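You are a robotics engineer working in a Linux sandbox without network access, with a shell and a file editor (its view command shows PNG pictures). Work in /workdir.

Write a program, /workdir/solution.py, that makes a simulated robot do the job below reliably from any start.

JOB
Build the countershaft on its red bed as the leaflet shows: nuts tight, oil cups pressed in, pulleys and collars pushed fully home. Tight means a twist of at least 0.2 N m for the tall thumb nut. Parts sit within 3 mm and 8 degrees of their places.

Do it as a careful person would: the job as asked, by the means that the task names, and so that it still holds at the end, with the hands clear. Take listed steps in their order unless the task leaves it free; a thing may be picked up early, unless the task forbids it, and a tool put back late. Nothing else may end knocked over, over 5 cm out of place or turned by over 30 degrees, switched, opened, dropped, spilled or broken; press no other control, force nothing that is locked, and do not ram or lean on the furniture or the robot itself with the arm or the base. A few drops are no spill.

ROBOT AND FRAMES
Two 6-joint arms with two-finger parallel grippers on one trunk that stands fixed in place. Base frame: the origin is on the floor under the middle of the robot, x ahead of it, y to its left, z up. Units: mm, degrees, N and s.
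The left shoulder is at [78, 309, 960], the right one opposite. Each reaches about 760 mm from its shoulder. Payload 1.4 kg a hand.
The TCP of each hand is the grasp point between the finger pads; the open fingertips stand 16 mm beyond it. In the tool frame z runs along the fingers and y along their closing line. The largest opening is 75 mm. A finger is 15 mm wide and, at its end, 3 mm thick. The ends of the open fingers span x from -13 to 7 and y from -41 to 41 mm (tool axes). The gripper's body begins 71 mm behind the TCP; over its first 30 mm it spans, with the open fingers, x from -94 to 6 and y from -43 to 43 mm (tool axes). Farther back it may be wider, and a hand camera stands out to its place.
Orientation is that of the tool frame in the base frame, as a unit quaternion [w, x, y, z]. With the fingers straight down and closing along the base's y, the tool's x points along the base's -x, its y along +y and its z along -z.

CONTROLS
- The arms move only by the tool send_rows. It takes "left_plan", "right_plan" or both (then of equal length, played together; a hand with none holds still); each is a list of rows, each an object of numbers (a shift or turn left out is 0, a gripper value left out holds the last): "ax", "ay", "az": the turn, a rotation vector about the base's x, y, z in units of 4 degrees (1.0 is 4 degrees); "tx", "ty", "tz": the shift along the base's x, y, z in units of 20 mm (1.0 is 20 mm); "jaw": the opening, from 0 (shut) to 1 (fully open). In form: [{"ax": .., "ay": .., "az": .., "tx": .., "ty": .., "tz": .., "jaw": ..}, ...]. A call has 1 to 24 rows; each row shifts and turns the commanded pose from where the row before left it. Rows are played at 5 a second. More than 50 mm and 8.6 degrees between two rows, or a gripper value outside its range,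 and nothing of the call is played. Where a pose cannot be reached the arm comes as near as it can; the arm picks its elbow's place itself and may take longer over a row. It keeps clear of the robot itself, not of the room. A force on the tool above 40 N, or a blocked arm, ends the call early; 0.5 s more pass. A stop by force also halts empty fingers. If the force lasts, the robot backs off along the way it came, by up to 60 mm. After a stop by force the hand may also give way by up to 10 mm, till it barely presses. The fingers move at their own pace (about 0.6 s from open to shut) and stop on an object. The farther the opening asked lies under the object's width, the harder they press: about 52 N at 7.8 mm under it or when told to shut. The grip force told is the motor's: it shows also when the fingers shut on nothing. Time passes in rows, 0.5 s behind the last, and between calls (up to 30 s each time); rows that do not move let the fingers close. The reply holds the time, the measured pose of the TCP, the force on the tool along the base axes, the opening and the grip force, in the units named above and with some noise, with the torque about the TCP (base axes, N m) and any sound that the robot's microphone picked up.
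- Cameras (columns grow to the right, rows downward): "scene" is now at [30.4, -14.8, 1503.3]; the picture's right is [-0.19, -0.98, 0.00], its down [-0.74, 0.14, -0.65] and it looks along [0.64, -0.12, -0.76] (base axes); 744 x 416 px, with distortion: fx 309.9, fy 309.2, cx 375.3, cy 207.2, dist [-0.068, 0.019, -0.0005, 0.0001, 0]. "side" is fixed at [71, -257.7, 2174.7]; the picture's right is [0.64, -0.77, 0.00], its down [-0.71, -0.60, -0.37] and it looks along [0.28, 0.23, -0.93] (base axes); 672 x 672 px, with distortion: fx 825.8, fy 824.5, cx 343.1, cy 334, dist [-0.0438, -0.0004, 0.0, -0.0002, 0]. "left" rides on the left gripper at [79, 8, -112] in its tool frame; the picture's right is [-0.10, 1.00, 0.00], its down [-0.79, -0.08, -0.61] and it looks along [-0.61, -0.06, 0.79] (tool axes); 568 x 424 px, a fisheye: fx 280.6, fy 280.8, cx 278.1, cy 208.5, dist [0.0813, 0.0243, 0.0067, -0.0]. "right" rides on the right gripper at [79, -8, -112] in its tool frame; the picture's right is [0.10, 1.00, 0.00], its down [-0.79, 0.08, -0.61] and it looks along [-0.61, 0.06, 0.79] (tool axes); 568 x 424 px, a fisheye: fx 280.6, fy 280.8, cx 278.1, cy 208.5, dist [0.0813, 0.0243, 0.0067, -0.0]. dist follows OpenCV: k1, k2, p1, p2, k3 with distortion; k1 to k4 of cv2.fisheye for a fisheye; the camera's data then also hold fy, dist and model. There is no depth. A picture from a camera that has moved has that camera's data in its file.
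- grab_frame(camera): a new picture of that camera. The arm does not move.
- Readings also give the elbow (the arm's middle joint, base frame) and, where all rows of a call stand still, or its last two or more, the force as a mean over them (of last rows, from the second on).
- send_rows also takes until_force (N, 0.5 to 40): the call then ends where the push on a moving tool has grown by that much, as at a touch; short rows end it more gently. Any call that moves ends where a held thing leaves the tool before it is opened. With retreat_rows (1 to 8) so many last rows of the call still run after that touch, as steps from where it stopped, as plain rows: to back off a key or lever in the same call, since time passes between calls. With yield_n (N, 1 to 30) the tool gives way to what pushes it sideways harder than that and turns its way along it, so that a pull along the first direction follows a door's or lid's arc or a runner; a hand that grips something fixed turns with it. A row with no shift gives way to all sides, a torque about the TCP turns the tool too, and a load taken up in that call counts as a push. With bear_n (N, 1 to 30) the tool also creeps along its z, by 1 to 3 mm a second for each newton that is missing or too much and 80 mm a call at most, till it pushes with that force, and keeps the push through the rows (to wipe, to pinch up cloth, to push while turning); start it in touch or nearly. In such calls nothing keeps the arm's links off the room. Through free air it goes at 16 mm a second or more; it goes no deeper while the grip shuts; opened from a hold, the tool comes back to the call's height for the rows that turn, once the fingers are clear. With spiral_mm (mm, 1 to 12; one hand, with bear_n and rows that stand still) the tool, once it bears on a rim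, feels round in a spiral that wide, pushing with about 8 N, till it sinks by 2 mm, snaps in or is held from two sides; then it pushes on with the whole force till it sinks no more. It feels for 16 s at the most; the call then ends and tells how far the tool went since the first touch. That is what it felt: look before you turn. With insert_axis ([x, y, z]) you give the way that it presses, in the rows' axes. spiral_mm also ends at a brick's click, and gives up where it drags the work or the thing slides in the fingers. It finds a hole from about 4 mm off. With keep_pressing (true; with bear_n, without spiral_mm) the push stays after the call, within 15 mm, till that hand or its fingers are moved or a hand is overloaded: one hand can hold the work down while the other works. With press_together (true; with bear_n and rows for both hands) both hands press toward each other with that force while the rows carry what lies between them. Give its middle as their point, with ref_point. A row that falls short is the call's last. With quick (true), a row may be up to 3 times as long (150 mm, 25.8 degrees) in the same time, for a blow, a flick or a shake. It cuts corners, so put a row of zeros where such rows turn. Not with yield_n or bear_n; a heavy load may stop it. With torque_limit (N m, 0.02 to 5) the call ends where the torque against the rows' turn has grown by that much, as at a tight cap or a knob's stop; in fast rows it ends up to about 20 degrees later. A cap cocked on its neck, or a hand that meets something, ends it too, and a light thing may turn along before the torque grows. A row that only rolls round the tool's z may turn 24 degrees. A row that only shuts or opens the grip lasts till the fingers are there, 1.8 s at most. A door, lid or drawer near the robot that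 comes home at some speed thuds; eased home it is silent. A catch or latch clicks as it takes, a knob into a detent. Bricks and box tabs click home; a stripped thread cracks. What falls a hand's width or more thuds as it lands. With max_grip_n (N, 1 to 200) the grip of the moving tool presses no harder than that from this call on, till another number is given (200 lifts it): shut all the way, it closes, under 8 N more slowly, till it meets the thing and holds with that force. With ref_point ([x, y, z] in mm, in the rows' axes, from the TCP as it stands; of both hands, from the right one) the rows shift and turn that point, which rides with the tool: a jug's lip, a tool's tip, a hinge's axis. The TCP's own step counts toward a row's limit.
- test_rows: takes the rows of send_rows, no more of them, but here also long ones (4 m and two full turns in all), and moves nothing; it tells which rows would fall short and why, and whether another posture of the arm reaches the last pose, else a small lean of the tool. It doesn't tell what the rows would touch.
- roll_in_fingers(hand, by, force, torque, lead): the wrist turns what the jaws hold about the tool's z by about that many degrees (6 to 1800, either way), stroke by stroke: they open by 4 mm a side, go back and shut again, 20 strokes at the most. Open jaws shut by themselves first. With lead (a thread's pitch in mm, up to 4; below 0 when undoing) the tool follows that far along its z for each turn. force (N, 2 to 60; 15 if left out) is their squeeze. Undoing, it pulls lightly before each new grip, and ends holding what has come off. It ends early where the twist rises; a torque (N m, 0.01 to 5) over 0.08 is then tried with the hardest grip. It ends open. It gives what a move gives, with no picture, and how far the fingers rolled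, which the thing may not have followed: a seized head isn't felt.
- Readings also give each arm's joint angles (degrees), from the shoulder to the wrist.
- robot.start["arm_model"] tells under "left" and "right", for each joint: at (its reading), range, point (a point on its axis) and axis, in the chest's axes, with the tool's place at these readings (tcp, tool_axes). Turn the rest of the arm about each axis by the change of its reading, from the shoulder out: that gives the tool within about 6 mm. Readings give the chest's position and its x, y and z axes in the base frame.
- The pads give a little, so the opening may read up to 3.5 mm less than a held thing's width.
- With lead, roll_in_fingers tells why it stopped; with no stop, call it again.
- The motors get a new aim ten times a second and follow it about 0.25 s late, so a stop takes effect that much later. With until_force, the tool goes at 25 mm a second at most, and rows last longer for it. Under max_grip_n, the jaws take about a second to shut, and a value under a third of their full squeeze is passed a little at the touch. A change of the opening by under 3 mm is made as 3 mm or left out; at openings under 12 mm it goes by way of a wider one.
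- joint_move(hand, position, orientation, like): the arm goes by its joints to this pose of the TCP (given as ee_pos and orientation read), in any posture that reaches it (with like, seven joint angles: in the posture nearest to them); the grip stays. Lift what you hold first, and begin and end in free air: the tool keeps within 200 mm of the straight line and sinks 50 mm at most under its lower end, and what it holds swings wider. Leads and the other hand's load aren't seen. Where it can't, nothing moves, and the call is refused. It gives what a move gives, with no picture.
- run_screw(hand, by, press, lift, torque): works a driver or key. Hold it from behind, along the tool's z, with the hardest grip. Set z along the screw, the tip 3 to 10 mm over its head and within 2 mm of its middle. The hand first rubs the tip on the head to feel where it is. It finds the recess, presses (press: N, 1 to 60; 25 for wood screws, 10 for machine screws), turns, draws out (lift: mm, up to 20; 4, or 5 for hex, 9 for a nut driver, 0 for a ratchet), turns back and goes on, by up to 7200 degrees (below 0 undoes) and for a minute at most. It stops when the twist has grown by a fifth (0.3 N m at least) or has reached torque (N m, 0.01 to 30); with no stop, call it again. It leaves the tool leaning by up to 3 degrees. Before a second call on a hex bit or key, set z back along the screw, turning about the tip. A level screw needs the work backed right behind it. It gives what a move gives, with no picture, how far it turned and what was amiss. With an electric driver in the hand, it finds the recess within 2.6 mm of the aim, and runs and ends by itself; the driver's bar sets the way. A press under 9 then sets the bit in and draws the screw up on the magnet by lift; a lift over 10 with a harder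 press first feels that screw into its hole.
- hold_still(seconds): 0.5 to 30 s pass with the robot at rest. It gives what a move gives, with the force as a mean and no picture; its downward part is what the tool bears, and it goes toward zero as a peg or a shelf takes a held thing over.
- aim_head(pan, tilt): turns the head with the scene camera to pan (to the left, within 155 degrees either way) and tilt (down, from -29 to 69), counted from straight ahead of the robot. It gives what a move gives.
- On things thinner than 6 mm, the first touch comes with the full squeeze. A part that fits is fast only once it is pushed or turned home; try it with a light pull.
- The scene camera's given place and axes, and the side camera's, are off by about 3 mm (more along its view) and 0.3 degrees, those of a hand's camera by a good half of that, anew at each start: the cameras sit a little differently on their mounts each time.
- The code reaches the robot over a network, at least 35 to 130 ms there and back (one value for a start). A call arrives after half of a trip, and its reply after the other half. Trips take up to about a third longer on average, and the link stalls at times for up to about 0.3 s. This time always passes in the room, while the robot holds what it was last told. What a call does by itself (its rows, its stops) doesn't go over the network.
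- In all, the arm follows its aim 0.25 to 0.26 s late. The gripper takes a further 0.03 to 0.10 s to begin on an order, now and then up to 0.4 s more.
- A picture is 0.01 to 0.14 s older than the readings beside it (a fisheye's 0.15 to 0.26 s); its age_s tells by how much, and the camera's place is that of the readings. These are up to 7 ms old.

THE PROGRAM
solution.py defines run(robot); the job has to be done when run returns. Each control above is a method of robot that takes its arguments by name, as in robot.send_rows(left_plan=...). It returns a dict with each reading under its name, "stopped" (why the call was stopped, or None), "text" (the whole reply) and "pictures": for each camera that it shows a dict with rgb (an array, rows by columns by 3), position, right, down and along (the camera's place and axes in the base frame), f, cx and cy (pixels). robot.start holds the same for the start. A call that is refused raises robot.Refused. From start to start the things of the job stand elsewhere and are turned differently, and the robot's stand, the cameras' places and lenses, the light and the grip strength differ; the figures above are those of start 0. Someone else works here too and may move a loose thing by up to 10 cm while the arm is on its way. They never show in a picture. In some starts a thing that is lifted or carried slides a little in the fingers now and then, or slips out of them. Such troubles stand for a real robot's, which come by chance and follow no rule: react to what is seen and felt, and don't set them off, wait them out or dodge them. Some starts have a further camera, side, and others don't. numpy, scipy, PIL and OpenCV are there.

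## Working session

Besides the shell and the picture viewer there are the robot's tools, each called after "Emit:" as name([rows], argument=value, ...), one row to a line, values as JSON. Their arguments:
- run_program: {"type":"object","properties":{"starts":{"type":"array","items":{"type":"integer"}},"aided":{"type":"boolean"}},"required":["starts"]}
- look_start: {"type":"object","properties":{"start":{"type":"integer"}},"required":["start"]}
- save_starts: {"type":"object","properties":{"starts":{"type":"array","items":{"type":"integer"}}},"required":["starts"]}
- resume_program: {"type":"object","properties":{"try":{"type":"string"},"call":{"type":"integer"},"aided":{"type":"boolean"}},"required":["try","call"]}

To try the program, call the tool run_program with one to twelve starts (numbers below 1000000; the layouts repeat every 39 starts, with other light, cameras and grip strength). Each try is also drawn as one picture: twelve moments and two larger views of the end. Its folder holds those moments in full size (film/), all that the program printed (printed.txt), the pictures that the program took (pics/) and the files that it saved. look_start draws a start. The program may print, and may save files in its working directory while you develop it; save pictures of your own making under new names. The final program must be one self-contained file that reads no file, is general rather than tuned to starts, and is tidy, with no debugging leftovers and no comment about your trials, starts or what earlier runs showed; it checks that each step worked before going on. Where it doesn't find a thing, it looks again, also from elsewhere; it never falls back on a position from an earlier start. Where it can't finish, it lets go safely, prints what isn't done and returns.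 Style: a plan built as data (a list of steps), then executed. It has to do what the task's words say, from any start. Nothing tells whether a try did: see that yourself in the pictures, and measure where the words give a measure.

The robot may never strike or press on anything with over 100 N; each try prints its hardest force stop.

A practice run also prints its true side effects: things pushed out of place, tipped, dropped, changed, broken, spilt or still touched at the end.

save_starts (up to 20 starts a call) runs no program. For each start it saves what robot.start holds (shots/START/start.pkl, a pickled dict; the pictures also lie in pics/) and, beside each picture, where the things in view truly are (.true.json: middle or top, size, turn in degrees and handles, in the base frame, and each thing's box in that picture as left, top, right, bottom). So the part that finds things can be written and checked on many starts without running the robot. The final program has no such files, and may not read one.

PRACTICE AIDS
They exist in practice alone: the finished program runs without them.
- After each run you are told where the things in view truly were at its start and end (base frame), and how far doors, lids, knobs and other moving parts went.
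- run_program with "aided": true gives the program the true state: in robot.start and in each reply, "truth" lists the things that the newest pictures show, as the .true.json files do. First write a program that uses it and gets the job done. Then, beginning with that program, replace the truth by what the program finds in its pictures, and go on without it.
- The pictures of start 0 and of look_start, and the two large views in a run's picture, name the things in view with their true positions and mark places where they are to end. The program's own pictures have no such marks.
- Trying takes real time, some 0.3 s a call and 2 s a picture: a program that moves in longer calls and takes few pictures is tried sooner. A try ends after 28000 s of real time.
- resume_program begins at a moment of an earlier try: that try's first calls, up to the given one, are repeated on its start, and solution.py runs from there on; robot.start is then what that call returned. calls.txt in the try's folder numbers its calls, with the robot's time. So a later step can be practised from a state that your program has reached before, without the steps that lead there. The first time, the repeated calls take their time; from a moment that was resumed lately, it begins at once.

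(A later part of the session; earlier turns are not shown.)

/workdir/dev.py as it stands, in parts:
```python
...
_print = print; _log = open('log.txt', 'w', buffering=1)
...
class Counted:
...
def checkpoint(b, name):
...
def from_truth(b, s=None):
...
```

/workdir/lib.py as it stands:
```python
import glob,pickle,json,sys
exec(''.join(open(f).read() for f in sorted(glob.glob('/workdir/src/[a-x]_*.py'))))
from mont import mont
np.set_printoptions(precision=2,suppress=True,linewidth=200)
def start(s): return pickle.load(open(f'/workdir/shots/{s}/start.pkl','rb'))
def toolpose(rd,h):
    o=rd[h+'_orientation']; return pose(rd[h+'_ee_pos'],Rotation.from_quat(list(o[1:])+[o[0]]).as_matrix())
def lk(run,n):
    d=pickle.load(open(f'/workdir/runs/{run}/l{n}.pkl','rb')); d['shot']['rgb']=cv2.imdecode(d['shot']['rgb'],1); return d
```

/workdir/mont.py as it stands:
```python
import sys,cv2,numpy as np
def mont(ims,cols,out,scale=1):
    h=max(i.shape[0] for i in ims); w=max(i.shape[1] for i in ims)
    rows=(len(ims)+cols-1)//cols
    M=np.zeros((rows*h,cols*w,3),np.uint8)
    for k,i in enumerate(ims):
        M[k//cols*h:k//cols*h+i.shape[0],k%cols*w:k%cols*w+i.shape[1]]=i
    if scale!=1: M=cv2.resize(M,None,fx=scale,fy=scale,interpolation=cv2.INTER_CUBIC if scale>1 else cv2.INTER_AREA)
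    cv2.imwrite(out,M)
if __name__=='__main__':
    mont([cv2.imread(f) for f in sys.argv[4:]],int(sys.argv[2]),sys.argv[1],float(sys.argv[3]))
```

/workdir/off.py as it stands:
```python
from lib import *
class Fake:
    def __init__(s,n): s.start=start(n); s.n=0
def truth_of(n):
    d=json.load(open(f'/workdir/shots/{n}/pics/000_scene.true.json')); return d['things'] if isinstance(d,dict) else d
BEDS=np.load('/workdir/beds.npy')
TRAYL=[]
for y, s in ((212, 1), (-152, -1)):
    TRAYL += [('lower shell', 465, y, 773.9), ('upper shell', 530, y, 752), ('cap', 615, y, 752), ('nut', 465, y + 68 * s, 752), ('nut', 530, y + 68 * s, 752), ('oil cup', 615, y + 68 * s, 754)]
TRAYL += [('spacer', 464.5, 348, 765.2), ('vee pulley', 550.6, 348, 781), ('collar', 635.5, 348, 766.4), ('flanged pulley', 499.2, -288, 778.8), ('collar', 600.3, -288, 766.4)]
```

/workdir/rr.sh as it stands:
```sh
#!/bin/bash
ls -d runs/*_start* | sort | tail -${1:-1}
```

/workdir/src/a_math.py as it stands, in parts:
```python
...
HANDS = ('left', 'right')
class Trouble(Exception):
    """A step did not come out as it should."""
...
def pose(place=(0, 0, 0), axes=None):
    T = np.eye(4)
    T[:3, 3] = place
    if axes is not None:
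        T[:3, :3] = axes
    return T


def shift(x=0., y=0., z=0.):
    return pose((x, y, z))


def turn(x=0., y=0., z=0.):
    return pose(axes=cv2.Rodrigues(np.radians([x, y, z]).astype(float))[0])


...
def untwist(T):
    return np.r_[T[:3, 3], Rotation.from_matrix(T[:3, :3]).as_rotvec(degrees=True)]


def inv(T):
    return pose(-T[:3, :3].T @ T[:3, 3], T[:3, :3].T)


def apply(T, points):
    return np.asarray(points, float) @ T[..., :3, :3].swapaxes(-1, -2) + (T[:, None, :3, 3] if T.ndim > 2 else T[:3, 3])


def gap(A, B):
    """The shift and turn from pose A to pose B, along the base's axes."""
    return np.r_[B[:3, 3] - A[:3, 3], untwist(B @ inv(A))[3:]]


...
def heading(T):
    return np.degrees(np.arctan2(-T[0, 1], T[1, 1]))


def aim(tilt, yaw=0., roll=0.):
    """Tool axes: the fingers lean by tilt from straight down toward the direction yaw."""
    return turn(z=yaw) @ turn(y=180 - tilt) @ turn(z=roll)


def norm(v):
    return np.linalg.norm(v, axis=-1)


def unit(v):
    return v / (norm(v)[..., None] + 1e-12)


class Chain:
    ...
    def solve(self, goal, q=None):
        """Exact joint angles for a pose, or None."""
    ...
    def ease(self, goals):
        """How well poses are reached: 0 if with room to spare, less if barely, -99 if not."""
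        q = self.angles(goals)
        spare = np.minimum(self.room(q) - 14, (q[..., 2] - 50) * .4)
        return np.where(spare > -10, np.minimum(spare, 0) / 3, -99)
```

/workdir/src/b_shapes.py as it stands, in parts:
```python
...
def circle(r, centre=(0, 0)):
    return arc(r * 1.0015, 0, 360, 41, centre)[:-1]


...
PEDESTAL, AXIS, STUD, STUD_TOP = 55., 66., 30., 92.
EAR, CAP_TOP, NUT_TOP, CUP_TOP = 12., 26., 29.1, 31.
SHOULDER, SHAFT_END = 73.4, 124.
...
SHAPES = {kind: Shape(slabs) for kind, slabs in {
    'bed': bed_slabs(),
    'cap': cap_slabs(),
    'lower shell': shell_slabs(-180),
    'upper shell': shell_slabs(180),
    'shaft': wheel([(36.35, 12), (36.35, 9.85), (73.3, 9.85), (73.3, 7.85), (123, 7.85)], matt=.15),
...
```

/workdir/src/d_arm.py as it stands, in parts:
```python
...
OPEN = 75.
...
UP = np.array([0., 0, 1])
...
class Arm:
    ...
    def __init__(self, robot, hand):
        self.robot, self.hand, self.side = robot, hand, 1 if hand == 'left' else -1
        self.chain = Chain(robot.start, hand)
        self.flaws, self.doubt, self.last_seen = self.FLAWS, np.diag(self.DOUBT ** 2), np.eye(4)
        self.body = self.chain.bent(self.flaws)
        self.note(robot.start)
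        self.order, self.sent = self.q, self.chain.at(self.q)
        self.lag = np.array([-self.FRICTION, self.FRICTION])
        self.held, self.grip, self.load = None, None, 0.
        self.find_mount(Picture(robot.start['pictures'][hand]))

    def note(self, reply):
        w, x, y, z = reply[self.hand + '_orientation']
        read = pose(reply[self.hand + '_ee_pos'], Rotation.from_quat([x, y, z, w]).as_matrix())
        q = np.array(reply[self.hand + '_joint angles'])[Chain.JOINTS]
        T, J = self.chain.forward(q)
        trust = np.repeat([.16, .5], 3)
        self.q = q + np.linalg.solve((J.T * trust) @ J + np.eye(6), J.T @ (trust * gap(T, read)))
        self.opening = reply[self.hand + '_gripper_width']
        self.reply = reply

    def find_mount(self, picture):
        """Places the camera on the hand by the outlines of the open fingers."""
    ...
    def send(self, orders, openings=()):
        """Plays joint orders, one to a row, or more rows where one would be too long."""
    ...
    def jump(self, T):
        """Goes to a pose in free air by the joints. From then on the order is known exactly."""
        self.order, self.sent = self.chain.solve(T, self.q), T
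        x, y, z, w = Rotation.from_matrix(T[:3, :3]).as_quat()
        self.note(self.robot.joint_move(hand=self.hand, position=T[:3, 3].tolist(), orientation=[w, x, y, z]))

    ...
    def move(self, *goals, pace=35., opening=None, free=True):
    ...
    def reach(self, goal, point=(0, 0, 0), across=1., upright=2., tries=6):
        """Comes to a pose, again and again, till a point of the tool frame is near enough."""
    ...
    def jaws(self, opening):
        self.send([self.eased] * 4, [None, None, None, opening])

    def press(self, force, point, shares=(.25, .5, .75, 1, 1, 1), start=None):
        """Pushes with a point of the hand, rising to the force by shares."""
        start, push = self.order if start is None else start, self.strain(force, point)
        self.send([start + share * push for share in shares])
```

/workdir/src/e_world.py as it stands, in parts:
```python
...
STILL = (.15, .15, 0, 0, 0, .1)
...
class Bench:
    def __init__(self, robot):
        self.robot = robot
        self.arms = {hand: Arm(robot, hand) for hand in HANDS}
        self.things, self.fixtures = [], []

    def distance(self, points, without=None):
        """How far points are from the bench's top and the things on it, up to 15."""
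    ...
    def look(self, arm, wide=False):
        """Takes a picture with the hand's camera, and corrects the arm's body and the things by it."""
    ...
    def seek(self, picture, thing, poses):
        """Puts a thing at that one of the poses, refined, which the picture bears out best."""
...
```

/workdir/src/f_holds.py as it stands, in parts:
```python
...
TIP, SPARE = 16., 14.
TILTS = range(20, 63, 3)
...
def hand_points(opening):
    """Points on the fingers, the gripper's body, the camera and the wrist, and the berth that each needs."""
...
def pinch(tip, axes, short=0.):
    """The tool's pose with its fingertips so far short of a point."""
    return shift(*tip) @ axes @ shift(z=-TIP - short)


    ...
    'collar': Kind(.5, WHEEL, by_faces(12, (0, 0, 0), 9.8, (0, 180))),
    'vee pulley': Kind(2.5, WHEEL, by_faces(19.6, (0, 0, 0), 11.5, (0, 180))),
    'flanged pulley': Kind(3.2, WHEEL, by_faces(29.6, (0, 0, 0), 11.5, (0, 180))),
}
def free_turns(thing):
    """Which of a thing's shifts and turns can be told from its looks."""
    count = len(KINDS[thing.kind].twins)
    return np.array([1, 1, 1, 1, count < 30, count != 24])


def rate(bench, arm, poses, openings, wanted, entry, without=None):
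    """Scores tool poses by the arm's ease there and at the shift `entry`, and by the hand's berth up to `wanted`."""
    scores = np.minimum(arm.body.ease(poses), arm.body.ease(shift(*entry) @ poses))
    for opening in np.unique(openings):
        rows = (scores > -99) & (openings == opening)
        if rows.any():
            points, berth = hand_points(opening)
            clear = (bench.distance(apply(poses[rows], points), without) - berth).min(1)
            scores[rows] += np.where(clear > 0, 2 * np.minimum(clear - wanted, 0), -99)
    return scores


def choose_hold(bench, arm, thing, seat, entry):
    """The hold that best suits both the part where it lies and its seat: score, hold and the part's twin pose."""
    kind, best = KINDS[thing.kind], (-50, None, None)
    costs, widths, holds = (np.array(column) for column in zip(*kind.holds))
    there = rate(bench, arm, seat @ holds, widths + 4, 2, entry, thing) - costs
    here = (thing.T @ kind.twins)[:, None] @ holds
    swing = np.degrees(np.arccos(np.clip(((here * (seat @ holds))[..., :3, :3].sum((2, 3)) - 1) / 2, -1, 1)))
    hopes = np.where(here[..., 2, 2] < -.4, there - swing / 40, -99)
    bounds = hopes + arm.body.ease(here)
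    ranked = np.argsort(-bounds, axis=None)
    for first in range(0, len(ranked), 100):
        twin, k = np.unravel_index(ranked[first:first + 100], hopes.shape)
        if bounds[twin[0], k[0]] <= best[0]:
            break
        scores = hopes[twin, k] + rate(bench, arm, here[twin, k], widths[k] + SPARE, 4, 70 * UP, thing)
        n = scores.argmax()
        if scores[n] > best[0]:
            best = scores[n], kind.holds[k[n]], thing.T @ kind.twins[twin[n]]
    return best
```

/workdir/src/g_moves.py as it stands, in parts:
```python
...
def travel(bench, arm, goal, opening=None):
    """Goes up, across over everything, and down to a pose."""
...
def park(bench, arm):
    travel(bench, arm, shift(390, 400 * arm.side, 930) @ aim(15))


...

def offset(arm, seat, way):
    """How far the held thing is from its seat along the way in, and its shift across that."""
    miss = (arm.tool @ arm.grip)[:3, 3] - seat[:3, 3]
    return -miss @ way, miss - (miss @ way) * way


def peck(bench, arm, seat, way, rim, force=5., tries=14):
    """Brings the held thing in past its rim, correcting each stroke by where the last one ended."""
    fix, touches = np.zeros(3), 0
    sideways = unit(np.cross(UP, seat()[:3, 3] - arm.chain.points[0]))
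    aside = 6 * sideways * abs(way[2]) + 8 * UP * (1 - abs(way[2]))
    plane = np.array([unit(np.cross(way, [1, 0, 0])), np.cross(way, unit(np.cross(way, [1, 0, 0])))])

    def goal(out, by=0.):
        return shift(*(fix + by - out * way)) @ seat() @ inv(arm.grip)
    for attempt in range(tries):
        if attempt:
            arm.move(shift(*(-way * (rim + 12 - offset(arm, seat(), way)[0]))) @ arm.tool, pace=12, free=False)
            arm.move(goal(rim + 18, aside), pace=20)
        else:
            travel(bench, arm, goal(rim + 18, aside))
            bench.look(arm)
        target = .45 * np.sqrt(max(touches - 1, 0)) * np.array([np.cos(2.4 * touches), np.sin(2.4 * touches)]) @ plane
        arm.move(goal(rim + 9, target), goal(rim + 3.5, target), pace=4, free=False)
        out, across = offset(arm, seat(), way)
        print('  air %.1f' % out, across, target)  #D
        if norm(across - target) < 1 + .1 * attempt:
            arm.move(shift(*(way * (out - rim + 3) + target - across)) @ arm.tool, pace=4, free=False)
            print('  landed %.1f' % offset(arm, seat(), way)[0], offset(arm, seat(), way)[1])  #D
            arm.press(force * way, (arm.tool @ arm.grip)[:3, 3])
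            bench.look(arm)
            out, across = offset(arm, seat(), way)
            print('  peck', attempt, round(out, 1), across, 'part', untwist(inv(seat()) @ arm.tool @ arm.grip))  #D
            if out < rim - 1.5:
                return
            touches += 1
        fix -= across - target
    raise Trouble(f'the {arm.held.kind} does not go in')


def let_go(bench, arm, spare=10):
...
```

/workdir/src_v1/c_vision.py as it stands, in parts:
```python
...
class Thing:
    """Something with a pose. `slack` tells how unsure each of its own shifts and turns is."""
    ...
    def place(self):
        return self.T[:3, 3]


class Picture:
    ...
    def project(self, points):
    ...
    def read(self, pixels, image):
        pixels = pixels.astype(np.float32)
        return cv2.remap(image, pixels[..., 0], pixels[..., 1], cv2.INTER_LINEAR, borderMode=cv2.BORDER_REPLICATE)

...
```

```bash
cd /workdir; grep -v "  look" $(./rr.sh)/log.txt | cut -c1-260
```

```text
[[-0.25 -1.03 -0.49 -0.6  -0.53 -0.37]
 [ 0.27  0.84  0.35  0.32  0.5   0.41]]
dq [ 0.59  0.33 -0.65  0.37  0.32  0.49] [ 1.35  0.8  -1.34  0.8   0.8   1.13]
[-0.03  0.3   0.53  0.19 -0.02 -0.03] [ 0.14  0.17  0.31  0.23  0.17 -0.06] [-0.01  0.09  0.11  0.08  0.04 -0.15] [-0.   0.9 -0.2] [ 0.1 -0.4 -0.4]
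[-0.02  0.08 -0.08 -0.33  0.03  0.13] [-0.06 -0.24 -0.46 -0.46 -0.13 -0.27] [-0.03 -0.33 -0.63 -0.62 -0.1  -0.25] [ 0.2 -0.4  0.4] [ 0.2 -0.1  0.6]
[0.09 0.22 0.28 0.04 0.22 0.18] [ 0.12 -0.01 -0.06 -0.15  0.16 -0.07] [ 0.01  0.04 -0.01 -0.11  0.06 -0.11] [0.1 0.8 0.1] [ 0.3 -0.1 -0.2]
[-0.    0.54  0.61  0.2   0.01  0.01] [ 0.   -0.21 -0.41 -0.33  0.17  0.05] [ 0.02 -0.05 -0.14 -0.29  0.16  0.05] [-0.1 -0.5  0.2] [ 0.7 -0.1  0.2]
[ 0.04  0.06 -0.1  -0.31  0.08  0.  ] [-0.05 -0.37 -0.78 -0.54 -0.15 -0.04] [-0.07 -0.27 -0.59 -0.74 -0.1  -0.01] [-0.8 -0.3 -0.2] [ 0.8 -0.1  0.5]
dq [ 0.59  0.33 -0.65  0.37  0.32  0.49] [ 1.35  0.8  -1.34  0.8   0.8   1.13]
[-0.03  0.04 -0.29 -0.44 -0.08  0.03] [ 0.09 -0.03  0.19 -0.17  0.18 -0.05] [-0.05  0.15  0.28  0.02  0.15 -0.14] [1.6 0.8 1.9] [ 1.2 -0.8  0.2]
[ 0.03  0.26  0.35  0.04  0.13 -0.08] [-0.07 -0.12 -0.27 -0.35 -0.03  0.04] [-0.03  0.02 -0.03 -0.2   0.04  0.09] [ 0.5 -0.4  0.2] [ 0.7 -0.2  0. ]
[-0.04  0.25  0.29 -0.09 -0.08  0.03] [ 0.14 -0.17 -0.25 -0.25  0.2  -0.04] [-0.01  0.07  0.2  -0.    0.12 -0.05] [-0.1  0.8  0.7] [ 0.9 -0.2  0.6]
[ 0.    0.15  0.23 -0.03  0.09 -0.01] [-0.04 -0.3  -0.46 -0.38 -0.03  0.05] [-0.1  -0.14 -0.23 -0.3  -0.07  0.08] [ 0.  -0.2  0.9] [ 0.6 -0.5  0.6]
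[-0.03  0.2  -0.05 -0.24 -0.12  0.12] [-0.01 -0.13 -0.16 -0.04 -0.13 -0.25] [-0.08 -0.25 -0.51 -0.35 -0.15 -0.34] [-0.4  0.1  0.3] [-0.4 -0.7 -0.1]
dq [ 0.01  0.38  0.57 -0.95  0.    0.01] [ 0.8   0.8   1.45 -2.22  0.8   0.8 ]
[ 0.09  0.34 -0.03  0.12  0.19  0.06] [-0.05 -0.25  0.29  0.28 -0.11 -0.18] [-0.06 -0.36  0.32  0.44 -0.14 -0.18] [ 0.4 -0.2  1.2] [1.2 0.1 2.5]
[ 0.09  0.06  0.51  0.6  -0.01  0.07] [-0.06 -0.19  0.12  0.17 -0.03 -0.07] [-0.07 -0.11  0.13  0.23 -0.03 -0.08] [ 0.7 -0.3  1.5] [ 0.7 -0.5  0.8]
[-0.02 -0.17  0.59  0.69 -0.11  0.14] [-0.14  0.09 -0.75 -0.53 -0.26 -0.28] [-0.05  0.06 -0.46 -0.39 -0.17 -0.15] [ 1.6 -0.4  2.7] [0.6 0.2 1.4]
[-0.    0.3  -0.33  0.01  0.09  0.07] [-0.03  0.02 -0.65 -0.52 -0.01 -0.06] [ 0.03  0.16 -0.59 -0.48 -0.04  0.03] [1.1 0.1 2.8] [0.5 0.6 1.1]
[ 0.03  0.41 -0.54 -0.2   0.1   0.08] [-0.1  -0.25  0.31  0.44 -0.25 -0.17] [-0.13 -0.33  0.47  0.4  -0.27 -0.18] [ 0.9 -0.   1.4] [ 0.2 -0.5  1.1]
dq [ 0.01  0.38  0.57 -0.95  0.    0.01] [ 0.8   0.8   1.45 -2.22  0.8   0.8 ]
[ 0.08 -0.05  0.27  0.5  -0.01 -0.05] [-0.04  0.25 -0.81 -0.33 -0.04 -0.17] [-0.02  0.19 -0.6  -0.39 -0.03 -0.17] [2.2 0.3 1.9] [1.  0.1 1.1]
[ 0.05 -0.03  0.08  0.21 -0.   -0.01] [ 0.08 -0.11 -0.12  0.07  0.09 -0.05] [ 0.05 -0.06  0.02  0.03  0.07 -0.05] [1.  0.9 2. ] [0.1 0.4 0.5]
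[0.01 0.17 0.2  0.28 0.03 0.04] [ 0.01 -0.19  0.21  0.36 -0.12 -0.23] [-0.02 -0.24  0.36  0.39 -0.16 -0.26] [0.8 0.6 1.3] [0.3 0.3 0.8]
[ 0.11 -0.34  0.1   0.08 -0.11 -0.03] [ 0.01 -0.39  0.64  0.56  0.06 -0.06] [ 0.01 -0.24  0.22  0.3   0.05 -0.06] [ 0.  -0.1  1. ] [0.7 0.1 1.7]
[0.01 0.03 0.38 0.41 0.04 0.08] [-0.02 -0.16 -0.33 -0.14  0.14 -0.18] [ 0.04 -0.08 -0.39 -0.27  0.15 -0.1 ] [ 1.6 -0.3  3.4] [1.1 0.2 2.7]
```

```bash
cd /workdir; grep -h "placed" runs/015_start*/log.txt runs/014_start*/log.txt 2>/dev/null | head -30; ls runs/026_start2/pics | head -4; ls runs/026_start2 | grep -v "^[lo][0-9]"; grep -h -A14 "upper shell" runs/015_start1/log.txt | grep -v look | tail -22 | cut -c1-150
```

```text
  placed lower shell 0.74 [-0.23 -0.04 -0.16 -0.2   0.93 -0.07]
  placed lower shell 0.7 [ 0.02 -0.13 -0.2   0.09  2.49 -0.22]
  placed shaft 0.63 [-0.09 -0.58 -0.99 -0.    0.   -0.06]
  placed upper shell 0.74 [-0.34  0.86  0.21 -0.17 -2.15 -0.11]
  placed upper shell 0.72 [-0.43  0.05  0.15 -0.11 -0.79 -0.07]
  placed cap 0.71 [-0.25  0.32 -0.4  -0.06 -0.23  0.16]
  placed cap 0.66 [-0.11 -0.24  0.08 -0.15 -0.32 -0.55]
  placed lower shell 0.72 [-0.13  0.37 -0.27 -0.85 -7.   -0.4 ]
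  placed lower shell 0.82 [-0.18 -0.13 -0.3  -0.07 -3.72  0.08]
  placed shaft 0.78 [ 0.25 -1.11 -1.29 -0.3  -0.   -0.31]
  placed upper shell 0.76 [-0.23  0.07 -0.4   0.   -2.84 -0.66]
  placed lower shell 0.82 [-0.11 -0.13 -0.23 -0.15  1.    0.09]
  placed lower shell 0.72 [-0.08  0.02 -0.02 -0.09  1.44 -0.15]
  placed shaft 0.74 [-0.41  0.56 -0.78 -0.08 -0.   -0.23]
  placed upper shell 0.73 [-0.38  0.3  -0.38  0.38 -0.62 -0.21]
  placed upper shell 0.63 [ 0.28 -0.36  1.52 -0.14  0.69 -0.52]
  placed cap 0.72 [-0.06  0.48  0.06 -0.21 -0.52 -0.01]
  placed cap 0.77 [ 0.13 -0.54 -0.05 -0.03 -0.55 -0.28]
305_right.json
305_right.png
309_right.json
309_right.png
calls.txt
film
film.png
log.txt
pics
printed.txt
solution.py
== upper shell left score 5.3 z [ 0.69 -0.   -0.72] y [ 0.01  1.   -0.  ] clear 5.8 1.0
  take upper shell True [ 1.  -0.5  0.6  0.  -0.4  0.6] c 80
  opening 34.3 50.0 hold off [-0.6  0.8 -0.2 -0.6  0.4 -1.3]
  lag [-0.22 -1.03 -0.91  0.69 -0.09 -0.26] pull [-0.97 -1.   -1.    1.   -0.55 -0.71] [-0.   -0.32 -0.22 -0.75  0.07  0.  ] [-0.2, -0.1, -0.9]
  landed 3.4 [-0.79 -0.78  0.  ]
  peck 0 0.6 [-0.72 -0.11  0.  ] part [-0.71  0.16  0.62  0.04 -0.08 -0.02]
  placed upper shell 0.76 [-0.23  0.07 -0.4   0.   -2.84 -0.66]
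== upper shell right score 5.3 z [ 0.73  0.   -0.68] y [-0.  1.  0.] clear 5.1 1.0
  take upper shell True [ 0.   0.9 -0.4 -0.1 -0.   0.4] c 101
  opening 34.0 49.6 hold off [-0.5  0.3 -0.5  0.3 -0.6 -2. ]
  lag [-0.16 -0.95 -0.86  0.31  0.33  0.07] pull [-0.74 -1.   -1.    1.    1.    0.36] [-0.   -0.32 -0.22 -0.77  0.14 -0.  ] [-0.2, -1.1, -1.9]
  landed 6.5 [ 0.53 -0.57  0.  ]
  peck 0 6.1 [ 0.4  -0.27  0.  ] part [ 0.27 -0.39  6.06 -0.16 -0.49  0.06]
  landed 6.9 [ 0.54 -0.55  0.  ]
  peck 1 6.0 [ 0.33 -0.65  0.  ] part [ 0.08 -0.72  5.95  0.1  -0.52  0.1 ]
  landed 6.0 [ 0.03 -0.3   0.  ]
  peck 2 5.8 [ 0.23 -0.34  0.  ] part [ 0.09 -0.4   5.83 -0.06 -0.49  0.  ]
```

```bash
cd /workdir; python3 - <<'E'
p='src/g_moves.py'; s=open(p).read()
s=s[:s.index('def offset(')]
s+='''def offset(arm, seat, way):
    """How far the held thing is from its seat along the way in, and its shift across that."""
    miss = (arm.tool @ arm.grip)[:3, 3] - seat[:3, 3]
    return -miss @ way, miss - (miss @ way) * way


def peck(bench, arm, seat, way, rim, force, tries=16):
    """Brings the held thing in past its rim. No joint turns back within a stroke, so strokes repeat well,
    and each is corrected by where the last one ended. After misses they spread out round the aim."""
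    def joints(out, aside=0.):
        q = arm.body.solve(shift(*(aside - out * way)) @ seat() @ inv(arm.grip))
        if q is None:
            raise Trouble(f'the {arm.hand} arm cannot reach the place of the {arm.held.kind}')
        return q

    sense = np.where(joints(rim - 3) < joints(rim + 3), -1, 1)
    plane = np.array([unit(np.cross(way, [1, 0, 0])), unit(np.cross(way, np.cross(way, [1, 0, 0])))])
    fix, misses = np.zeros(3), 0
    for attempt in range(tries):
        near = joints(rim + 3.5, fix)
        far = near - sense * np.maximum(sense * (near - joints(rim + 16, fix)), .8)
        if attempt:
            back = shift(*(-way * max(rim + 9 - offset(arm, seat(), way)[0], 1))) @ arm.tool
            arm.move(back, arm.body.at(far), pace=12, free=False)
        else:
            travel(bench, arm, arm.body.at(far))
            bench.look(arm)
        target = .5 * np.sqrt(max(misses - 1, 0)) * np.array([np.cos(2.4 * misses), np.sin(2.4 * misses)]) @ plane
        near, end = joints(rim + 3.5, fix + target), joints(rim - 3, fix + target)
        lead = arm.lead([near - sense, near])[0] - near
        arm.send([far + (near - far) * share + lead for share in (.25, .5, .7, .85, .95, 1, 1)])
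        out, across = offset(arm, seat(), way)
        print('  air %.1f' % (out - rim), across, target)  #D
        if norm(across - target) < 1.1 + .1 * attempt:
            arm.send([q + lead for q in np.linspace(near, end, 4)[1:]])
            start, point = arm.order, (arm.tool @ arm.grip)[:3, 3]
            arm.press(force * way, point)
            if offset(arm, seat(), way)[0] > rim - 4:
                arm.press(force * way, point, (1.3, 1.6, 2, 2, 1), start)
            bench.look(arm)
            out, across = offset(arm, seat(), way)
            print('  peck', attempt, round(out - rim, 1), across, 'part', untwist(inv(seat()) @ arm.tool @ arm.grip))  #D
            if out < rim - 3.2:
                return
            misses += 1
        fix -= .8 * (across - target)
    raise Trouble(f'the {arm.held.kind} does not go in')


def nudge(arm, seat, way):
    """Eases the held thing along a way, a little harder each time, till it is level with its seat."""
    step = .15
    for _ in range(16):
        out = offset(arm, seat, way)[0]
        if out < .4:
            return
        arm.press(step * way, (arm.tool @ arm.grip)[:3, 3], (1, 1))
        step = min(1.4 * step, .4) if out - offset(arm, seat, way)[0] < .15 else .12
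        print('   nudge %.2f' % offset(arm, seat, way)[0])  #D


def let_go(bench, arm, spare=10):
    thing, arm.load = arm.held, 0.
    thing.T = arm.tool @ arm.grip
    arm.jaws(arm.opening + spare)
    arm.held = None
    bench.things.append(thing)


def withdraw(bench, arm):
    arm.move(arm.tool @ shift(z=-35), pace=12, free=False)
    return bench.look(arm)[0]


def survey(bench, arm, point):
    """Looks at a point of the bed from the front, past the open fingers."""
    yaw = np.degrees(np.arctan2(*(point - arm.chain.points[0])[1::-1]))
    poses = np.array([pinch(point + 45 * UP, aim(t, (yaw + 2 * heading(bench.bed.T)) / 3), 25) for t in TILTS])
    travel(bench, arm, poses[np.argmax(arm.body.ease(poses) - np.arange(len(poses)) / 9)], OPEN)
    return bench.look(arm)[0]
'''
open(p,'w').write(s)

p='src/f_holds.py'; s=open(p).read()
old=s[s.index('def rate('):s.index('    for opening in np.unique')]
s=s.replace(old,'''def rate(bench, arm, poses, openings, wanted, moves=(), without=None):
    """Scores tool poses by the arm's ease there and after each of the moves, and by the hand's berth."""
    scores = np.min([arm.body.ease(move @ poses) for move in (np.eye(4), *moves)], 0)
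    openings = np.broadcast_to(openings, len(poses))
''')
s=s.replace("def choose_hold(bench, arm, thing, seat, entry):","def choose_hold(bench, arm, thing, seat, moves):").replace("widths + 4, 2, entry, thing)","widths + 4, 2, moves, thing)").replace("4, 70 * UP, thing)","4, [shift(z=70)], thing)")
open(p,'w').write(s)
p='src/d_arm.py'; s=open(p).read()
s=s.replace("        self.reply = reply\n","        self.reply = reply\n        self.snaps += reply.get('text', '').count('snap')\n")
s=s.replace("        self.note(robot.start)\n","        self.snaps = 0\n        self.note(robot.start)\n")
open(p,'w').write(s)
E
cat > src/h_steps.py <<'E'


# ---------------------------------------------------------------- the ways to put a part in its place

PITCH, TIGHT = 1.25, .2


def gauge(bench, picture, thing, home, axis=2, reach=12):
    """Finds a part at its home or some way out along an axis; gives its shift and turn from there."""
    thing.slack = np.array([.5, 1, 1, 1, 3, 1]) * free_turns(thing)
    bench.seek(picture, thing, [home @ pose(out * np.eye(3)[axis]) for out in np.arange(-1.5, reach, 1.5)])
    thing.slack = .1 * free_turns(thing)
    print('  gauge', thing.kind, round(thing.match, 2), untwist(inv(home) @ thing.T))  #D
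    return untwist(inv(home) @ thing.T)


def lay(bench, arm, step, home):
    """Lowers a shell, the shaft or a cap into its seat."""
    thing = arm.held
    outward = np.sign(step.at[1, 3]) * home()[:3, 1] * (thing.kind == 'upper shell')
    peck(bench, arm, lambda: shift(*(1.5 * outward)) @ home(), -UP, step.rim, 3)
    if outward.any():
        arm.send([arm.eased] * 3)
        nudge(arm, home(), -outward)
    out = offset(arm, home(), -UP)[0]
    if out > 2:
        arm.move(shift(z=-out) @ arm.tool, pace=6, free=False)
    arm.press(-6 * UP, (arm.tool @ arm.grip)[:3, 3], start=arm.eased)
    print('  laid', untwist(inv(home()) @ arm.tool @ arm.grip))  #D
    let_go(bench, arm)
    miss = gauge(bench, withdraw(bench, arm), thing, home())
    if norm(miss[:3]) > 2.2 or norm(miss[3:]) > 9:
        raise Trouble(f'the {thing.kind} is not seated')


def press_in(bench, arm, step, home):
    """Sets an oil cup in its hole and presses till it snaps in."""
    cup, snaps = arm.held, arm.snaps
    peck(bench, arm, home, -UP, step.rim, 3)
    start = arm.eased
    for force in (10, 15, 20, 25, 29, 33):
        if arm.snaps == snaps:
            arm.press(-force * UP, (arm.tool @ arm.grip)[:3, 3], (.85, 1, 1, 1), start)
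            print('  press', force, untwist(inv(home()) @ arm.tool @ arm.grip), arm.reply[arm.hand + '_force'])  #D
    arm.send([(arm.order + arm.q) / 2, arm.q])
    let_go(bench, arm)
    miss = gauge(bench, withdraw(bench, arm), cup, home())
    if arm.snaps == snaps or norm(miss[:3]) > 2.5:
        raise Trouble('the oil cup is not pressed in')


def widest_sweep(bench, arm, nut, home):
    """The hold on a nut's head that can swing farthest round it, and the ends of that swing."""
    angles, best = np.arange(-120, 121, 6), (-99, None, 0, 0)
    for tilt in TILTS:
        hold = pinch((3, 0, 19.5), aim(tilt))
        poses = np.array([home @ turn(z=a) @ hold for a in angles])
        runs, count = ndimage.label(rate(bench, arm, poses, 36, 1.5, [shift(z=30)], nut) > -2.5)
        for run in range(1, count + 1):
            low, high = angles[runs == run][[0, -1]]
            middle, half = (low + high) / 2, min((high - low) / 2, 60)
            if 2 * half - tilt > best[0]:
                best = 2 * half - tilt, hold, middle + half, middle - half
    if best[2] - best[3] < 24:
        raise Trouble('there is no room to turn the nut')
    return best[1:]


def screw_on(bench, arm, step, home):
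    """Sets a nut on its stud, starts the thread, and turns it down stroke by stroke till it is tight."""
    nut = arm.held

    def swing(hold, out, first, last, **options):
        angles = np.linspace(first, last, 2 + int(abs(first - last) / 10))
        arm.move(*(home() @ shift(z=out) @ turn(z=a) @ hold for a in angles[1:]), pace=45, free=False, **options)

    def height():
        nut.slack = np.array([.05, .05, 1, 0, 0, 0])
        bench.look(arm)
        nut.slack = np.full(6, .02) * free_turns(nut)
        return (inv(home()) @ nut.T)[2, 3]

    peck(bench, arm, home, -UP, step.rim, 3)
    arm.load = -4.
    swing(inv(arm.grip), step.rest, 0, -60)
    let_go(bench, arm)
    nut.T = home() @ shift(z=step.rest - .3)
    withdraw(bench, arm)
    hold, first, last = widest_sweep(bench, arm, nut, home())
    print('  sweep', np.degrees(np.arccos(-hold[2, 2])).round(), first, last)  #D
    travel(bench, arm, home() @ shift(z=step.rest) @ turn(z=first) @ hold @ shift(z=-25), 36)
    out, lead, twisted = height(), PITCH * (first - last) / 360, 0
    arm.move(home() @ shift(z=out) @ turn(z=first) @ hold, pace=12)
    for _ in range(int(2 * step.rest / lead)):
        strokes = min(int(out / lead - 1), 5)
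        for _ in range(strokes):
            arm.load = -2. * (out > step.rest - 1.5)
            swing(hold, out, first, last, opening=0)
            out, arm.load = out - lead, 0.
            swing(hold, out, last, first, opening=36)
        if strokes < 1:
            arm.jaws(0)
            angles = np.linspace(first, last, 2 + int((first - last) / 12))
            for a, b in zip(angles, angles[1:]):
                swing(hold, out, a, b)
                twisted += twisted > 0 or arm.reply[arm.hand + '_torque'][2] > TIGHT
                print('   twist', arm.reply[arm.hand + '_torque'], arm.reply[arm.hand + '_finger_force'], gap(home() @ shift(z=out) @ turn(z=b) @ hold, arm.tool).round(1))  #D
                if twisted > 5:
                    break
            arm.jaws(36)
            if twisted > 5:
                break
            swing(hold, out, last, first)
        nut.T = home() @ shift(z=out)
        out = height()
        print('  nut at %.2f' % out, round(nut.match, 2), gap(home() @ shift(z=out) @ turn(z=first) @ hold, arm.tool).round(1))  #D
    miss = gauge(bench, withdraw(bench, arm), nut, home())
    if twisted < 6 or miss[2] > 1.5:
        raise Trouble('the nut is not tight')


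def pokes(kind):
    """Poses in a ring's frame with a fingertip on its outer face at either side of the shaft, and their costs."""
    face = shift(y=SHAPES[kind].corners[:, 1].max())
    leans = [(lean, 180, 6.5) for lean in (10, 20, 30, 40)] + [(lean, 0, -6.5) for lean in (50, 60)]
    return zip(*[(abs(round_) / 20 + (lean == 10), face @ turn(y=round_) @ aim(lean, -90, roll) @ shift(-edge, 0, -TIP))
                 for round_ in range(-90, 91, 10) for lean, roll, edge in leans])


def push_home(bench, arm, ring, home, out, force):
    """Pushes a ring along the shaft with the fingertips."""
    opening, way = min(ring.shape.corners[:, 0].max() + 7.5, 30), -home()[:3, 1]
    costs, poses = map(np.array, pokes(ring.kind))
    scores = rate(bench, arm, home() @ poses, opening, 1, [shift(*(-(out + 10) * way))], ring) - costs
    poke = poses[scores.argmax()]
    print('  push', arm.hand, scores.max().round(1), (home() @ poke)[:3, :3].T.ravel(), out)  #D
    if scores.max() < -50:
        raise Trouble(f'the {arm.hand} hand cannot push the {ring.kind}')
    travel(bench, arm, home() @ shift(y=out + 10) @ poke @ shift(z=-30), opening)
    bench.look(arm)
    arm.move(home() @ shift(y=out + 10) @ poke, pace=12)
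    arm.reach(home() @ shift(y=out + 4) @ poke, (0, 0, TIP), upright=1.5)
    arm.move(home() @ poke, pace=8, free=False)
    arm.press(force * way, apply(arm.tool, (0, 0, TIP)))
    print('  pushed', untwist(inv(home()) @ arm.tool @ inv(poke)), arm.reply[arm.hand + '_force'])  #D
    arm.send([(arm.order + arm.q) / 2, arm.q])
    clear = shift(*(-8 * way)) @ arm.tool
    arm.move(clear, clear @ shift(z=-30), pace=12, free=False)


def slide_on(bench, arm, step, home):
    """Threads a ring on the shaft, slides it in as far as the fingers have room, and pushes it home."""
    ring, way = arm.held, -home()[:3, 1]
    peck(bench, arm, home, way, step.rim, 3)
    points, berth = hand_points(arm.opening + 7)
    poses = np.array([home() @ shift(y=out) @ inv(arm.grip) for out in np.arange(offset(arm, home(), way)[0], -1, -.5)])
    count = np.cumprod((bench.distance(apply(poses, points)) - berth).min(1) > 1).sum()
    if count > 2:
        arm.move(poses[count - 1], pace=8, free=False)
    let_go(bench, arm, 7)
    out = gauge(bench, withdraw(bench, arm), ring, home(), 1, step.rim)[1]
    for force in (10, 16, 22):
        push_home(bench, arm, ring, home, max(out, 0), force)
        ring.T, bench.shaft.slack = home(), np.array([.1, 1, .1, .05, 0, .05])
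        out = gauge(bench, survey(bench, arm, ring.place), ring, home(), 1, step.rim)[1]
        bench.shaft.slack = .1 * free_turns(bench.shaft)
        if out < 1.2:
            return
    raise Trouble(f'the {ring.kind} is not home')
E
cat > src/j_plan.py <<'E'


# ---------------------------------------------------------------- the plan

# A part's home is the pose `at` in the frame of its base. It meets its rim so far out from there along `axis`,
# and the hand has to bring it as near as `rest`.
Step = collections.namedtuple('Step', 'name kind base at axis rim rest put')
SIDES = {'left': 1, 'right': -1}
STACKS = {'left': ('spacer', 'vee pulley', 'collar'), 'right': ('flanged pulley', 'collar')}


def ring_step(kind, side):
    widths = [round(np.ptp(SHAPES[k].corners[:, 1]) + .3) for k in STACKS[side][:STACKS[side].index(kind) + 1]]
    at = turn(z=90 - 90 * SIDES[side]) @ shift(y=SHOULDER + sum(widths) - widths[-1] / 2)
    rim = SHAFT_END - SHOULDER - sum(widths[:-1])
    return Step(f'{side} {kind}', kind, 'shaft', at, 1, rim, rim - 8, slide_on)


PLAN = [
    *(Step(f'{side} lower shell', 'lower shell', 'bed', shift(0, s * PEDESTAL, AXIS), 2, 10.2, 0, lay) for side, s in SIDES.items()),
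    Step('shaft', 'shaft', 'bed', shift(z=AXIS - .6), 2, 7, 0, lay),
    *(Step(f'{side} upper shell', 'upper shell', 'bed', shift(0, s * PEDESTAL, AXIS), 2, 6.3, 0, lay) for side, s in SIDES.items()),
    *(Step(f'{side} cap', 'cap', 'bed', shift(0, s * PEDESTAL, AXIS), 2, STUD_TOP - AXIS, 0, lay) for side, s in SIDES.items()),
    *(Step(f'{side} {row} nut', 'nut', 'bed', shift(x, s * PEDESTAL, AXIS + EAR), 2, STUD_TOP - AXIS - EAR, 7.4, screw_on)
      for side, s in SIDES.items() for row, x in (('rear', STUD), ('front', -STUD))),
    *(Step(f'{side} oil cup', 'oil cup', f'{side} cap', shift(z=18.5), 2, CAP_TOP - 18.5, 0, press_in) for side in SIDES),
    ring_step('spacer', 'left'),
    ring_step('vee pulley', 'left'),
    ring_step('flanged pulley', 'right'),
    ring_step('collar', 'left'),
    ring_step('collar', 'right'),
]


def install(bench, step):
    def home():
        return bench.placed[step.base].T @ step.at
    out = np.eye(3)[step.axis]
    seat = home() @ pose(step.rest * out)
    moves = [home() @ pose((step.rim + 20) * out) @ inv(seat)] + [seat @ turn(z=-60) @ inv(seat)] * (step.put is screw_on)
    options = []
    for thing in bench.things:
        if thing.kind == step.kind and thing not in bench.placed.values():
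            for arm in bench.arms.values():
                score, hold, T = choose_hold(bench, arm, thing, seat, moves)
                across = max(0, -arm.side * (thing.place[1] - seat[1, 3])) + max(0, -arm.side * step.at[1, 3])
                options.append((score - across / 50, arm, thing, hold, T))
    score, arm, thing, hold, T = max(options, key=lambda o: o[0])
    if hold is None:
        raise Trouble(f'no hand can take the {step.kind} to its place')
    thing.T = T
    print('==', step.name, arm.hand, 'score %.1f' % score, thing.place, 'z', (T @ hold.T)[:3, 2], (seat @ hold.T)[:3, 2], 'c', bench.robot.n, 't', bench.robot.clock)  #D
    use(bench, arm)
    take(bench, arm, thing, hold)
    step.put(bench, arm, step, home)
    bench.placed[step.name] = thing


def use(bench, arm):
    """Clears the other arm out of the way."""
    if bench.busy not in (None, arm):
        park(bench, bench.busy)
    bench.busy = arm
E
sed -i 's/self.things, self.fixtures = \[\], \[\]/self.things, self.fixtures, self.placed, self.busy = [], [], {}, None/' src/e_world.py
cat > xc.py <<'E'
def setup(robot):
    b=Bench(Counted(robot)); from_truth(b); b.placed['bed']=b.bed
    b.fixtures=[Thing('chocks',shift(*t.place[:2],752),np.zeros(6)) for t in b.things if t.kind in ('spacer','collar','vee pulley','flanged pulley')]
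    for a in b.arms.values():
        a.jump(shift(420,30+300*a.side,960)@aim(10)); a.move(shift(560,30+230*a.side,900)@aim(30)); b.look(a,True); b.look(a)
        a.move(shift(480,30+130*a.side,900)@aim(25,-20*a.side)); b.look(a,True); park(b,a)
    for t in b.things: t.slack=np.array(STILL)*(np.array(t.slack)>0)
    return b
def resync(b):
    for a in b.arms.values(): a.jump(a.chain.at(a.q))
def report(b):
    r=b.robot.grab_frame(camera='scene').get('truth') or []; r=r['things'] if isinstance(r,dict) else r
    bed=[x for x in r if 'bed' in x['name']]
    if bed:
        B=inv(shift(*bed[0]['centre'][:2],740)@turn(z=bed[0]['yaw']+90))
        for x in r: print('  T',x['name'],apply(B,x['centre']).round(1),x['yaw']-bed[0]['yaw'],x['tilt'])
def go(b):
    t0=time.time()
    for k,step in enumerate(PLAN):
        if step.name in b.placed: continue
        try: install(b,step)
        except Trouble as e:
            print('TROUBLE',step.name,e); _print('TROUBLE',step.name,e); checkpoint(b,'trouble'); time.sleep(3); report(b); return
        checkpoint(b,'s%d'%k)
    park(b,b.busy); report(b); _print('done',round(time.time()-t0),'cpu',round(time.process_time()))
E
cat > x8.py <<'E'
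def run(robot): go(setup(robot))
E
./mk.sh x8.py
cat > t.py <<'E'
from off import *
import time,builtins
L=[int(x) for x in sys.argv[1:]] or [0,1,5,18,22,25]
for n in L:
    b=Bench(Fake(n)); b.robot.clock=0; x,y,w=BEDS[n]
    b.bed=Thing('bed',shift(x,y,740)@turn(z=w),STILL); b.placed['bed']=b.bed
    t=[t for t in truth_of(n) if 'stepped' in t['name']][0]; S=lambda z:shift(*t['centre'][:2],z)@turn(z=t['yaw']+90)
    b.shaft=Thing('shaft',S(773.9),STILL)
    b.things=[b.bed,b.shaft,Thing('rest',S(740),STILL),Thing('tray',shift(570,280,740),STILL),Thing('tray',shift(570,-220,740),STILL)]+[Thing(k,shift(*p),STILL) for k,*p in TRAYL]
    b.fixtures=[Thing('chocks',shift(*t.place[:2],752),np.zeros(6)) for t in b.things if t.kind in ('spacer','collar','vee pulley','flanged pulley')]
    out=[]; t0=time.time()
    def take(bench,arm,thing,hold): arm.held=thing; arm.hh=hold; out.append('%s %s%s'%(thing.kind[:3],arm.hand[0],'*' if (thing.place[1]-30)*arm.side<-60 else ''))
    def use(*a): pass
    def pr(*a):
        if a[0]=='==': pr.s=a[3][6:]
    print=pr
    def mkput(orig):
        def put(bench,arm,step,home):
            out[-1]+=' %s t%d'%(pr.s,np.degrees(np.arccos(-(home()@arm.hh.T)[2,2]))); arm.held.T=home()
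            if orig is screw_on_:
                h,f,l=widest_sweep(bench,arm,arm.held,home()); out[-1]+=' sw%d/%d'%(np.degrees(np.arccos(-h[2,2])),f-l)
            if orig is slide_on:
                c,p=map(np.array,pokes(step.kind)); out[-1]+=' pk%.1f'%(rate(bench,arm,home()@p,22,1,[shift(*(20*home()[:3,1]))],arm.held)-c).max()
        return put
    screw_on_=globals().get('screw_on_',screw_on)
    for step in PLAN:
        put=mkput(step.put)
        if step.put is screw_on_: screw_on=put
        try: install(b,step._replace(put=put))
        except Trouble as e: out.append('!!'+step.name+str(e)); p=[t for t in b.things if t.kind==step.kind and t not in b.placed.values()][0]; p.T=b.placed[step.base].T@step.at; b.placed[step.name]=p
    builtins.print(n,BEDS[n],'%.0fs'%(time.time()-t0),' | '.join(out))
E
python3 t.py
```

```text
== left lower shell left score -3.3 [465.  212.  773.9] z [ 0.53  0.   -0.85] [ 0.53 -0.02 -0.85] c 0 t 0Traceback (most recent call last):
  File "/workdir/t.py", line 29, in <module>
    try: install(b,step._replace(put=put))
         ~~~~~~~^^^^^^^^^^^^^^^^^^^^^^^^^^
  File "<string>", line 1457, in install
  File "<string>", line 1134, in take
  File "<string>", line 1125, in travel
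  File "<string>", line 690, in move
  File "<string>", line 650, in send
AttributeError: 'Fake' object has no attribute 'send_rows'
```

```bash
cd /workdir; sed -i '1s/.*/exec(open("lib.py").read()); exec(open("off.py").read().replace("from lib import *",""))/' t.py; cp t.py plancheck.py; python3 t.py
```

```text
0 [587.   4.  -2.] 2s low l -3.3 t32 | low r -3.3 t32 | sha l -3.5 t28 | upp l -3.3 t32 | upp r -3.3 t32 | cap l -3.3 t32 | cap r -5.9 t34 | nut l -4.5 t44 sw50/102 | nut l -2.9 t29 sw34/120 | nut r -4.5 t44 sw47/96 | nut r -3.1 t29 sw38/120 | oil l -3.3 t32 | oil r -3.3 t32 | spa l -0.6 t22 pk-0.5 | vee l -2.3 t22 pk-0.5 | fla r -2.3 t22 pk0.0 | col l -2.6 t22 pk-0.5 | col r -2.3 t22 pk0.0
1 [637.  26.  21.] 1s low l -4.9 t44 | low r -5.2 t47 | sha l -4.5 t46 | upp l -4.8 t41 | upp r -5.2 t44 | cap l -4.9 t44 | cap r -5.2 t47 | nut l -4.9 t47 sw50/90 | nut l -3.7 t34 sw47/114 | nut r -8.6 t58 sw61/66 | nut r -4.9 t47 sw58/102 | oil l -4.0 t38 | oil r -5.5 t50 | spa l -1.4 t29 pk0.0 | vee l -3.1 t25 pk0.0 | fla r -5.0 t44 pk-2.5 | col l -3.2 t25 pk0.0 | col r -5.2 t47 pk-2.5
5 [632.  40. -29.] 1s low l -5.0 t41 | low l* -9.7 t50 | sha l -3.9 t29 | upp l -4.8 t41 | upp l* -13.9 t52 | cap l -4.8 t41 | !!right capno hand can take the cap to its place | nut l -6.7 t58 sw61/84 | nut l -4.4 t44 sw50/102 | nut r -5.4 t52 sw52/84 | nut r -4.7 t47 sw52/108 | oil l -4.4 t44 | oil r -5.1 t47 | spa l -3.7 t50 pk-3.0 | vee l -5.4 t47 pk-3.5 | fla r -3.9 t32 pk0.0 | col l -5.4 t47 pk-3.5 | col r -4.2 t34 pk0.0
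18 [640.  45. -32.] 1s low l -5.2 t44 | low l* -9.9 t50 | sha l -4.4 t29 | upp l -5.2 t44 | upp l* -14.1 t52 | cap l -5.2 t44 | !!right capno hand can take the cap to its place | nut l -6.8 t58 sw61/72 | nut l -4.6 t44 sw50/96 | nut r -5.9 t58 sw52/78 | nut r -5.9 t50 sw52/102 | oil l -4.7 t47 | oil r -5.1 t47 | spa l -4.4 t50 pk-3.7 | vee l -6.1 t52 pk-4.0 | fla r -4.5 t34 pk0.0 | col l -6.0 t50 pk-4.4 | col r -4.9 t41 pk0.0
22 [634.  41. -19.] 1s low l -4.6 t41 | low r -6.6 t50 | sha l -4.2 t35 | upp l -4.6 t41 | upp r -6.3 t50 | cap l -4.4 t38 | cap r -6.6 t50 | nut l -5.7 t56 sw58/84 | nut l -4.2 t41 sw50/108 | nut r -5.6 t52 sw52/72 | nut r -4.3 t41 sw52/108 | oil l -4.5 t44 | oil r -4.8 t47 | spa l -2.7 t33 pk-2.1 | vee l -4.6 t41 pk-2.5 | fla r -3.7 t32 pk0.0 | col l -4.6 t41 pk-2.5 | col r -4.0 t34 pk0.0
25 [630.  35.  29.] 1s low l -5.1 t44 | low r -5.7 t47 | sha l -3.4 t45 | upp l -5.1 t44 | upp r -5.4 t47 | cap l -5.2 t44 | cap r -5.4 t47 | nut l -4.4 t44 sw52/108 | nut l -3.2 t32 sw41/120 | !!right rear nutno hand can take the nut to its place | nut r -5.1 t50 sw58/102 | oil l -3.5 t34 | oil r -5.8 t50 | spa l -1.2 t17 pk0.0 | vee l -2.8 t20 pk0.0 | fla r -5.7 t50 pk-3.4 | col l -3.1 t22 pk0.0 | col r -5.7 t50 pk-3.5
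```

```bash
cd /workdir; python3 - <<'E'
from off import *
ims=[]
for n in (0,3,7,9,12,15):
  s=start(n)
  for cam in ('scene','side'):
    if cam not in s['pictures']: continue
    P=Picture(s['pictures'][cam])
    for h in HANDS:
        T=toolpose(s,h); c=P.project(apply(inv(P.T),apply(T,[[60,0,-90]])))[0]
        if 20<c[0]<P.rgb.shape[1]-20 and 20<c[1]<P.rgb.shape[0]-20 and len(ims)<8:
            r=55; M=np.float32([[4,0,-4*(c[0]-r)],[0,4,-4*(c[1]-r)]]); im=cv2.warpAffine(np.uint8(255*(P.rgb[:,:,::-1]/255)**.6),M,(8*r,8*r),flags=cv2.INTER_CUBIC)
            for u,v in P.project(apply(inv(P.T),apply(T,hand_points(75)[0]))): cv2.circle(im,(int(4*(u-c[0]+r)),int(4*(v-c[1]+r))),1,(0,255,255),-1)
            cv2.putText(im,f'{n} {cam} {h}',(5,15),0,.5,(255,0,0)); ims.append(im)
mont(ims,4,'v/m.jpg')
E
```

```text
(no output)
```

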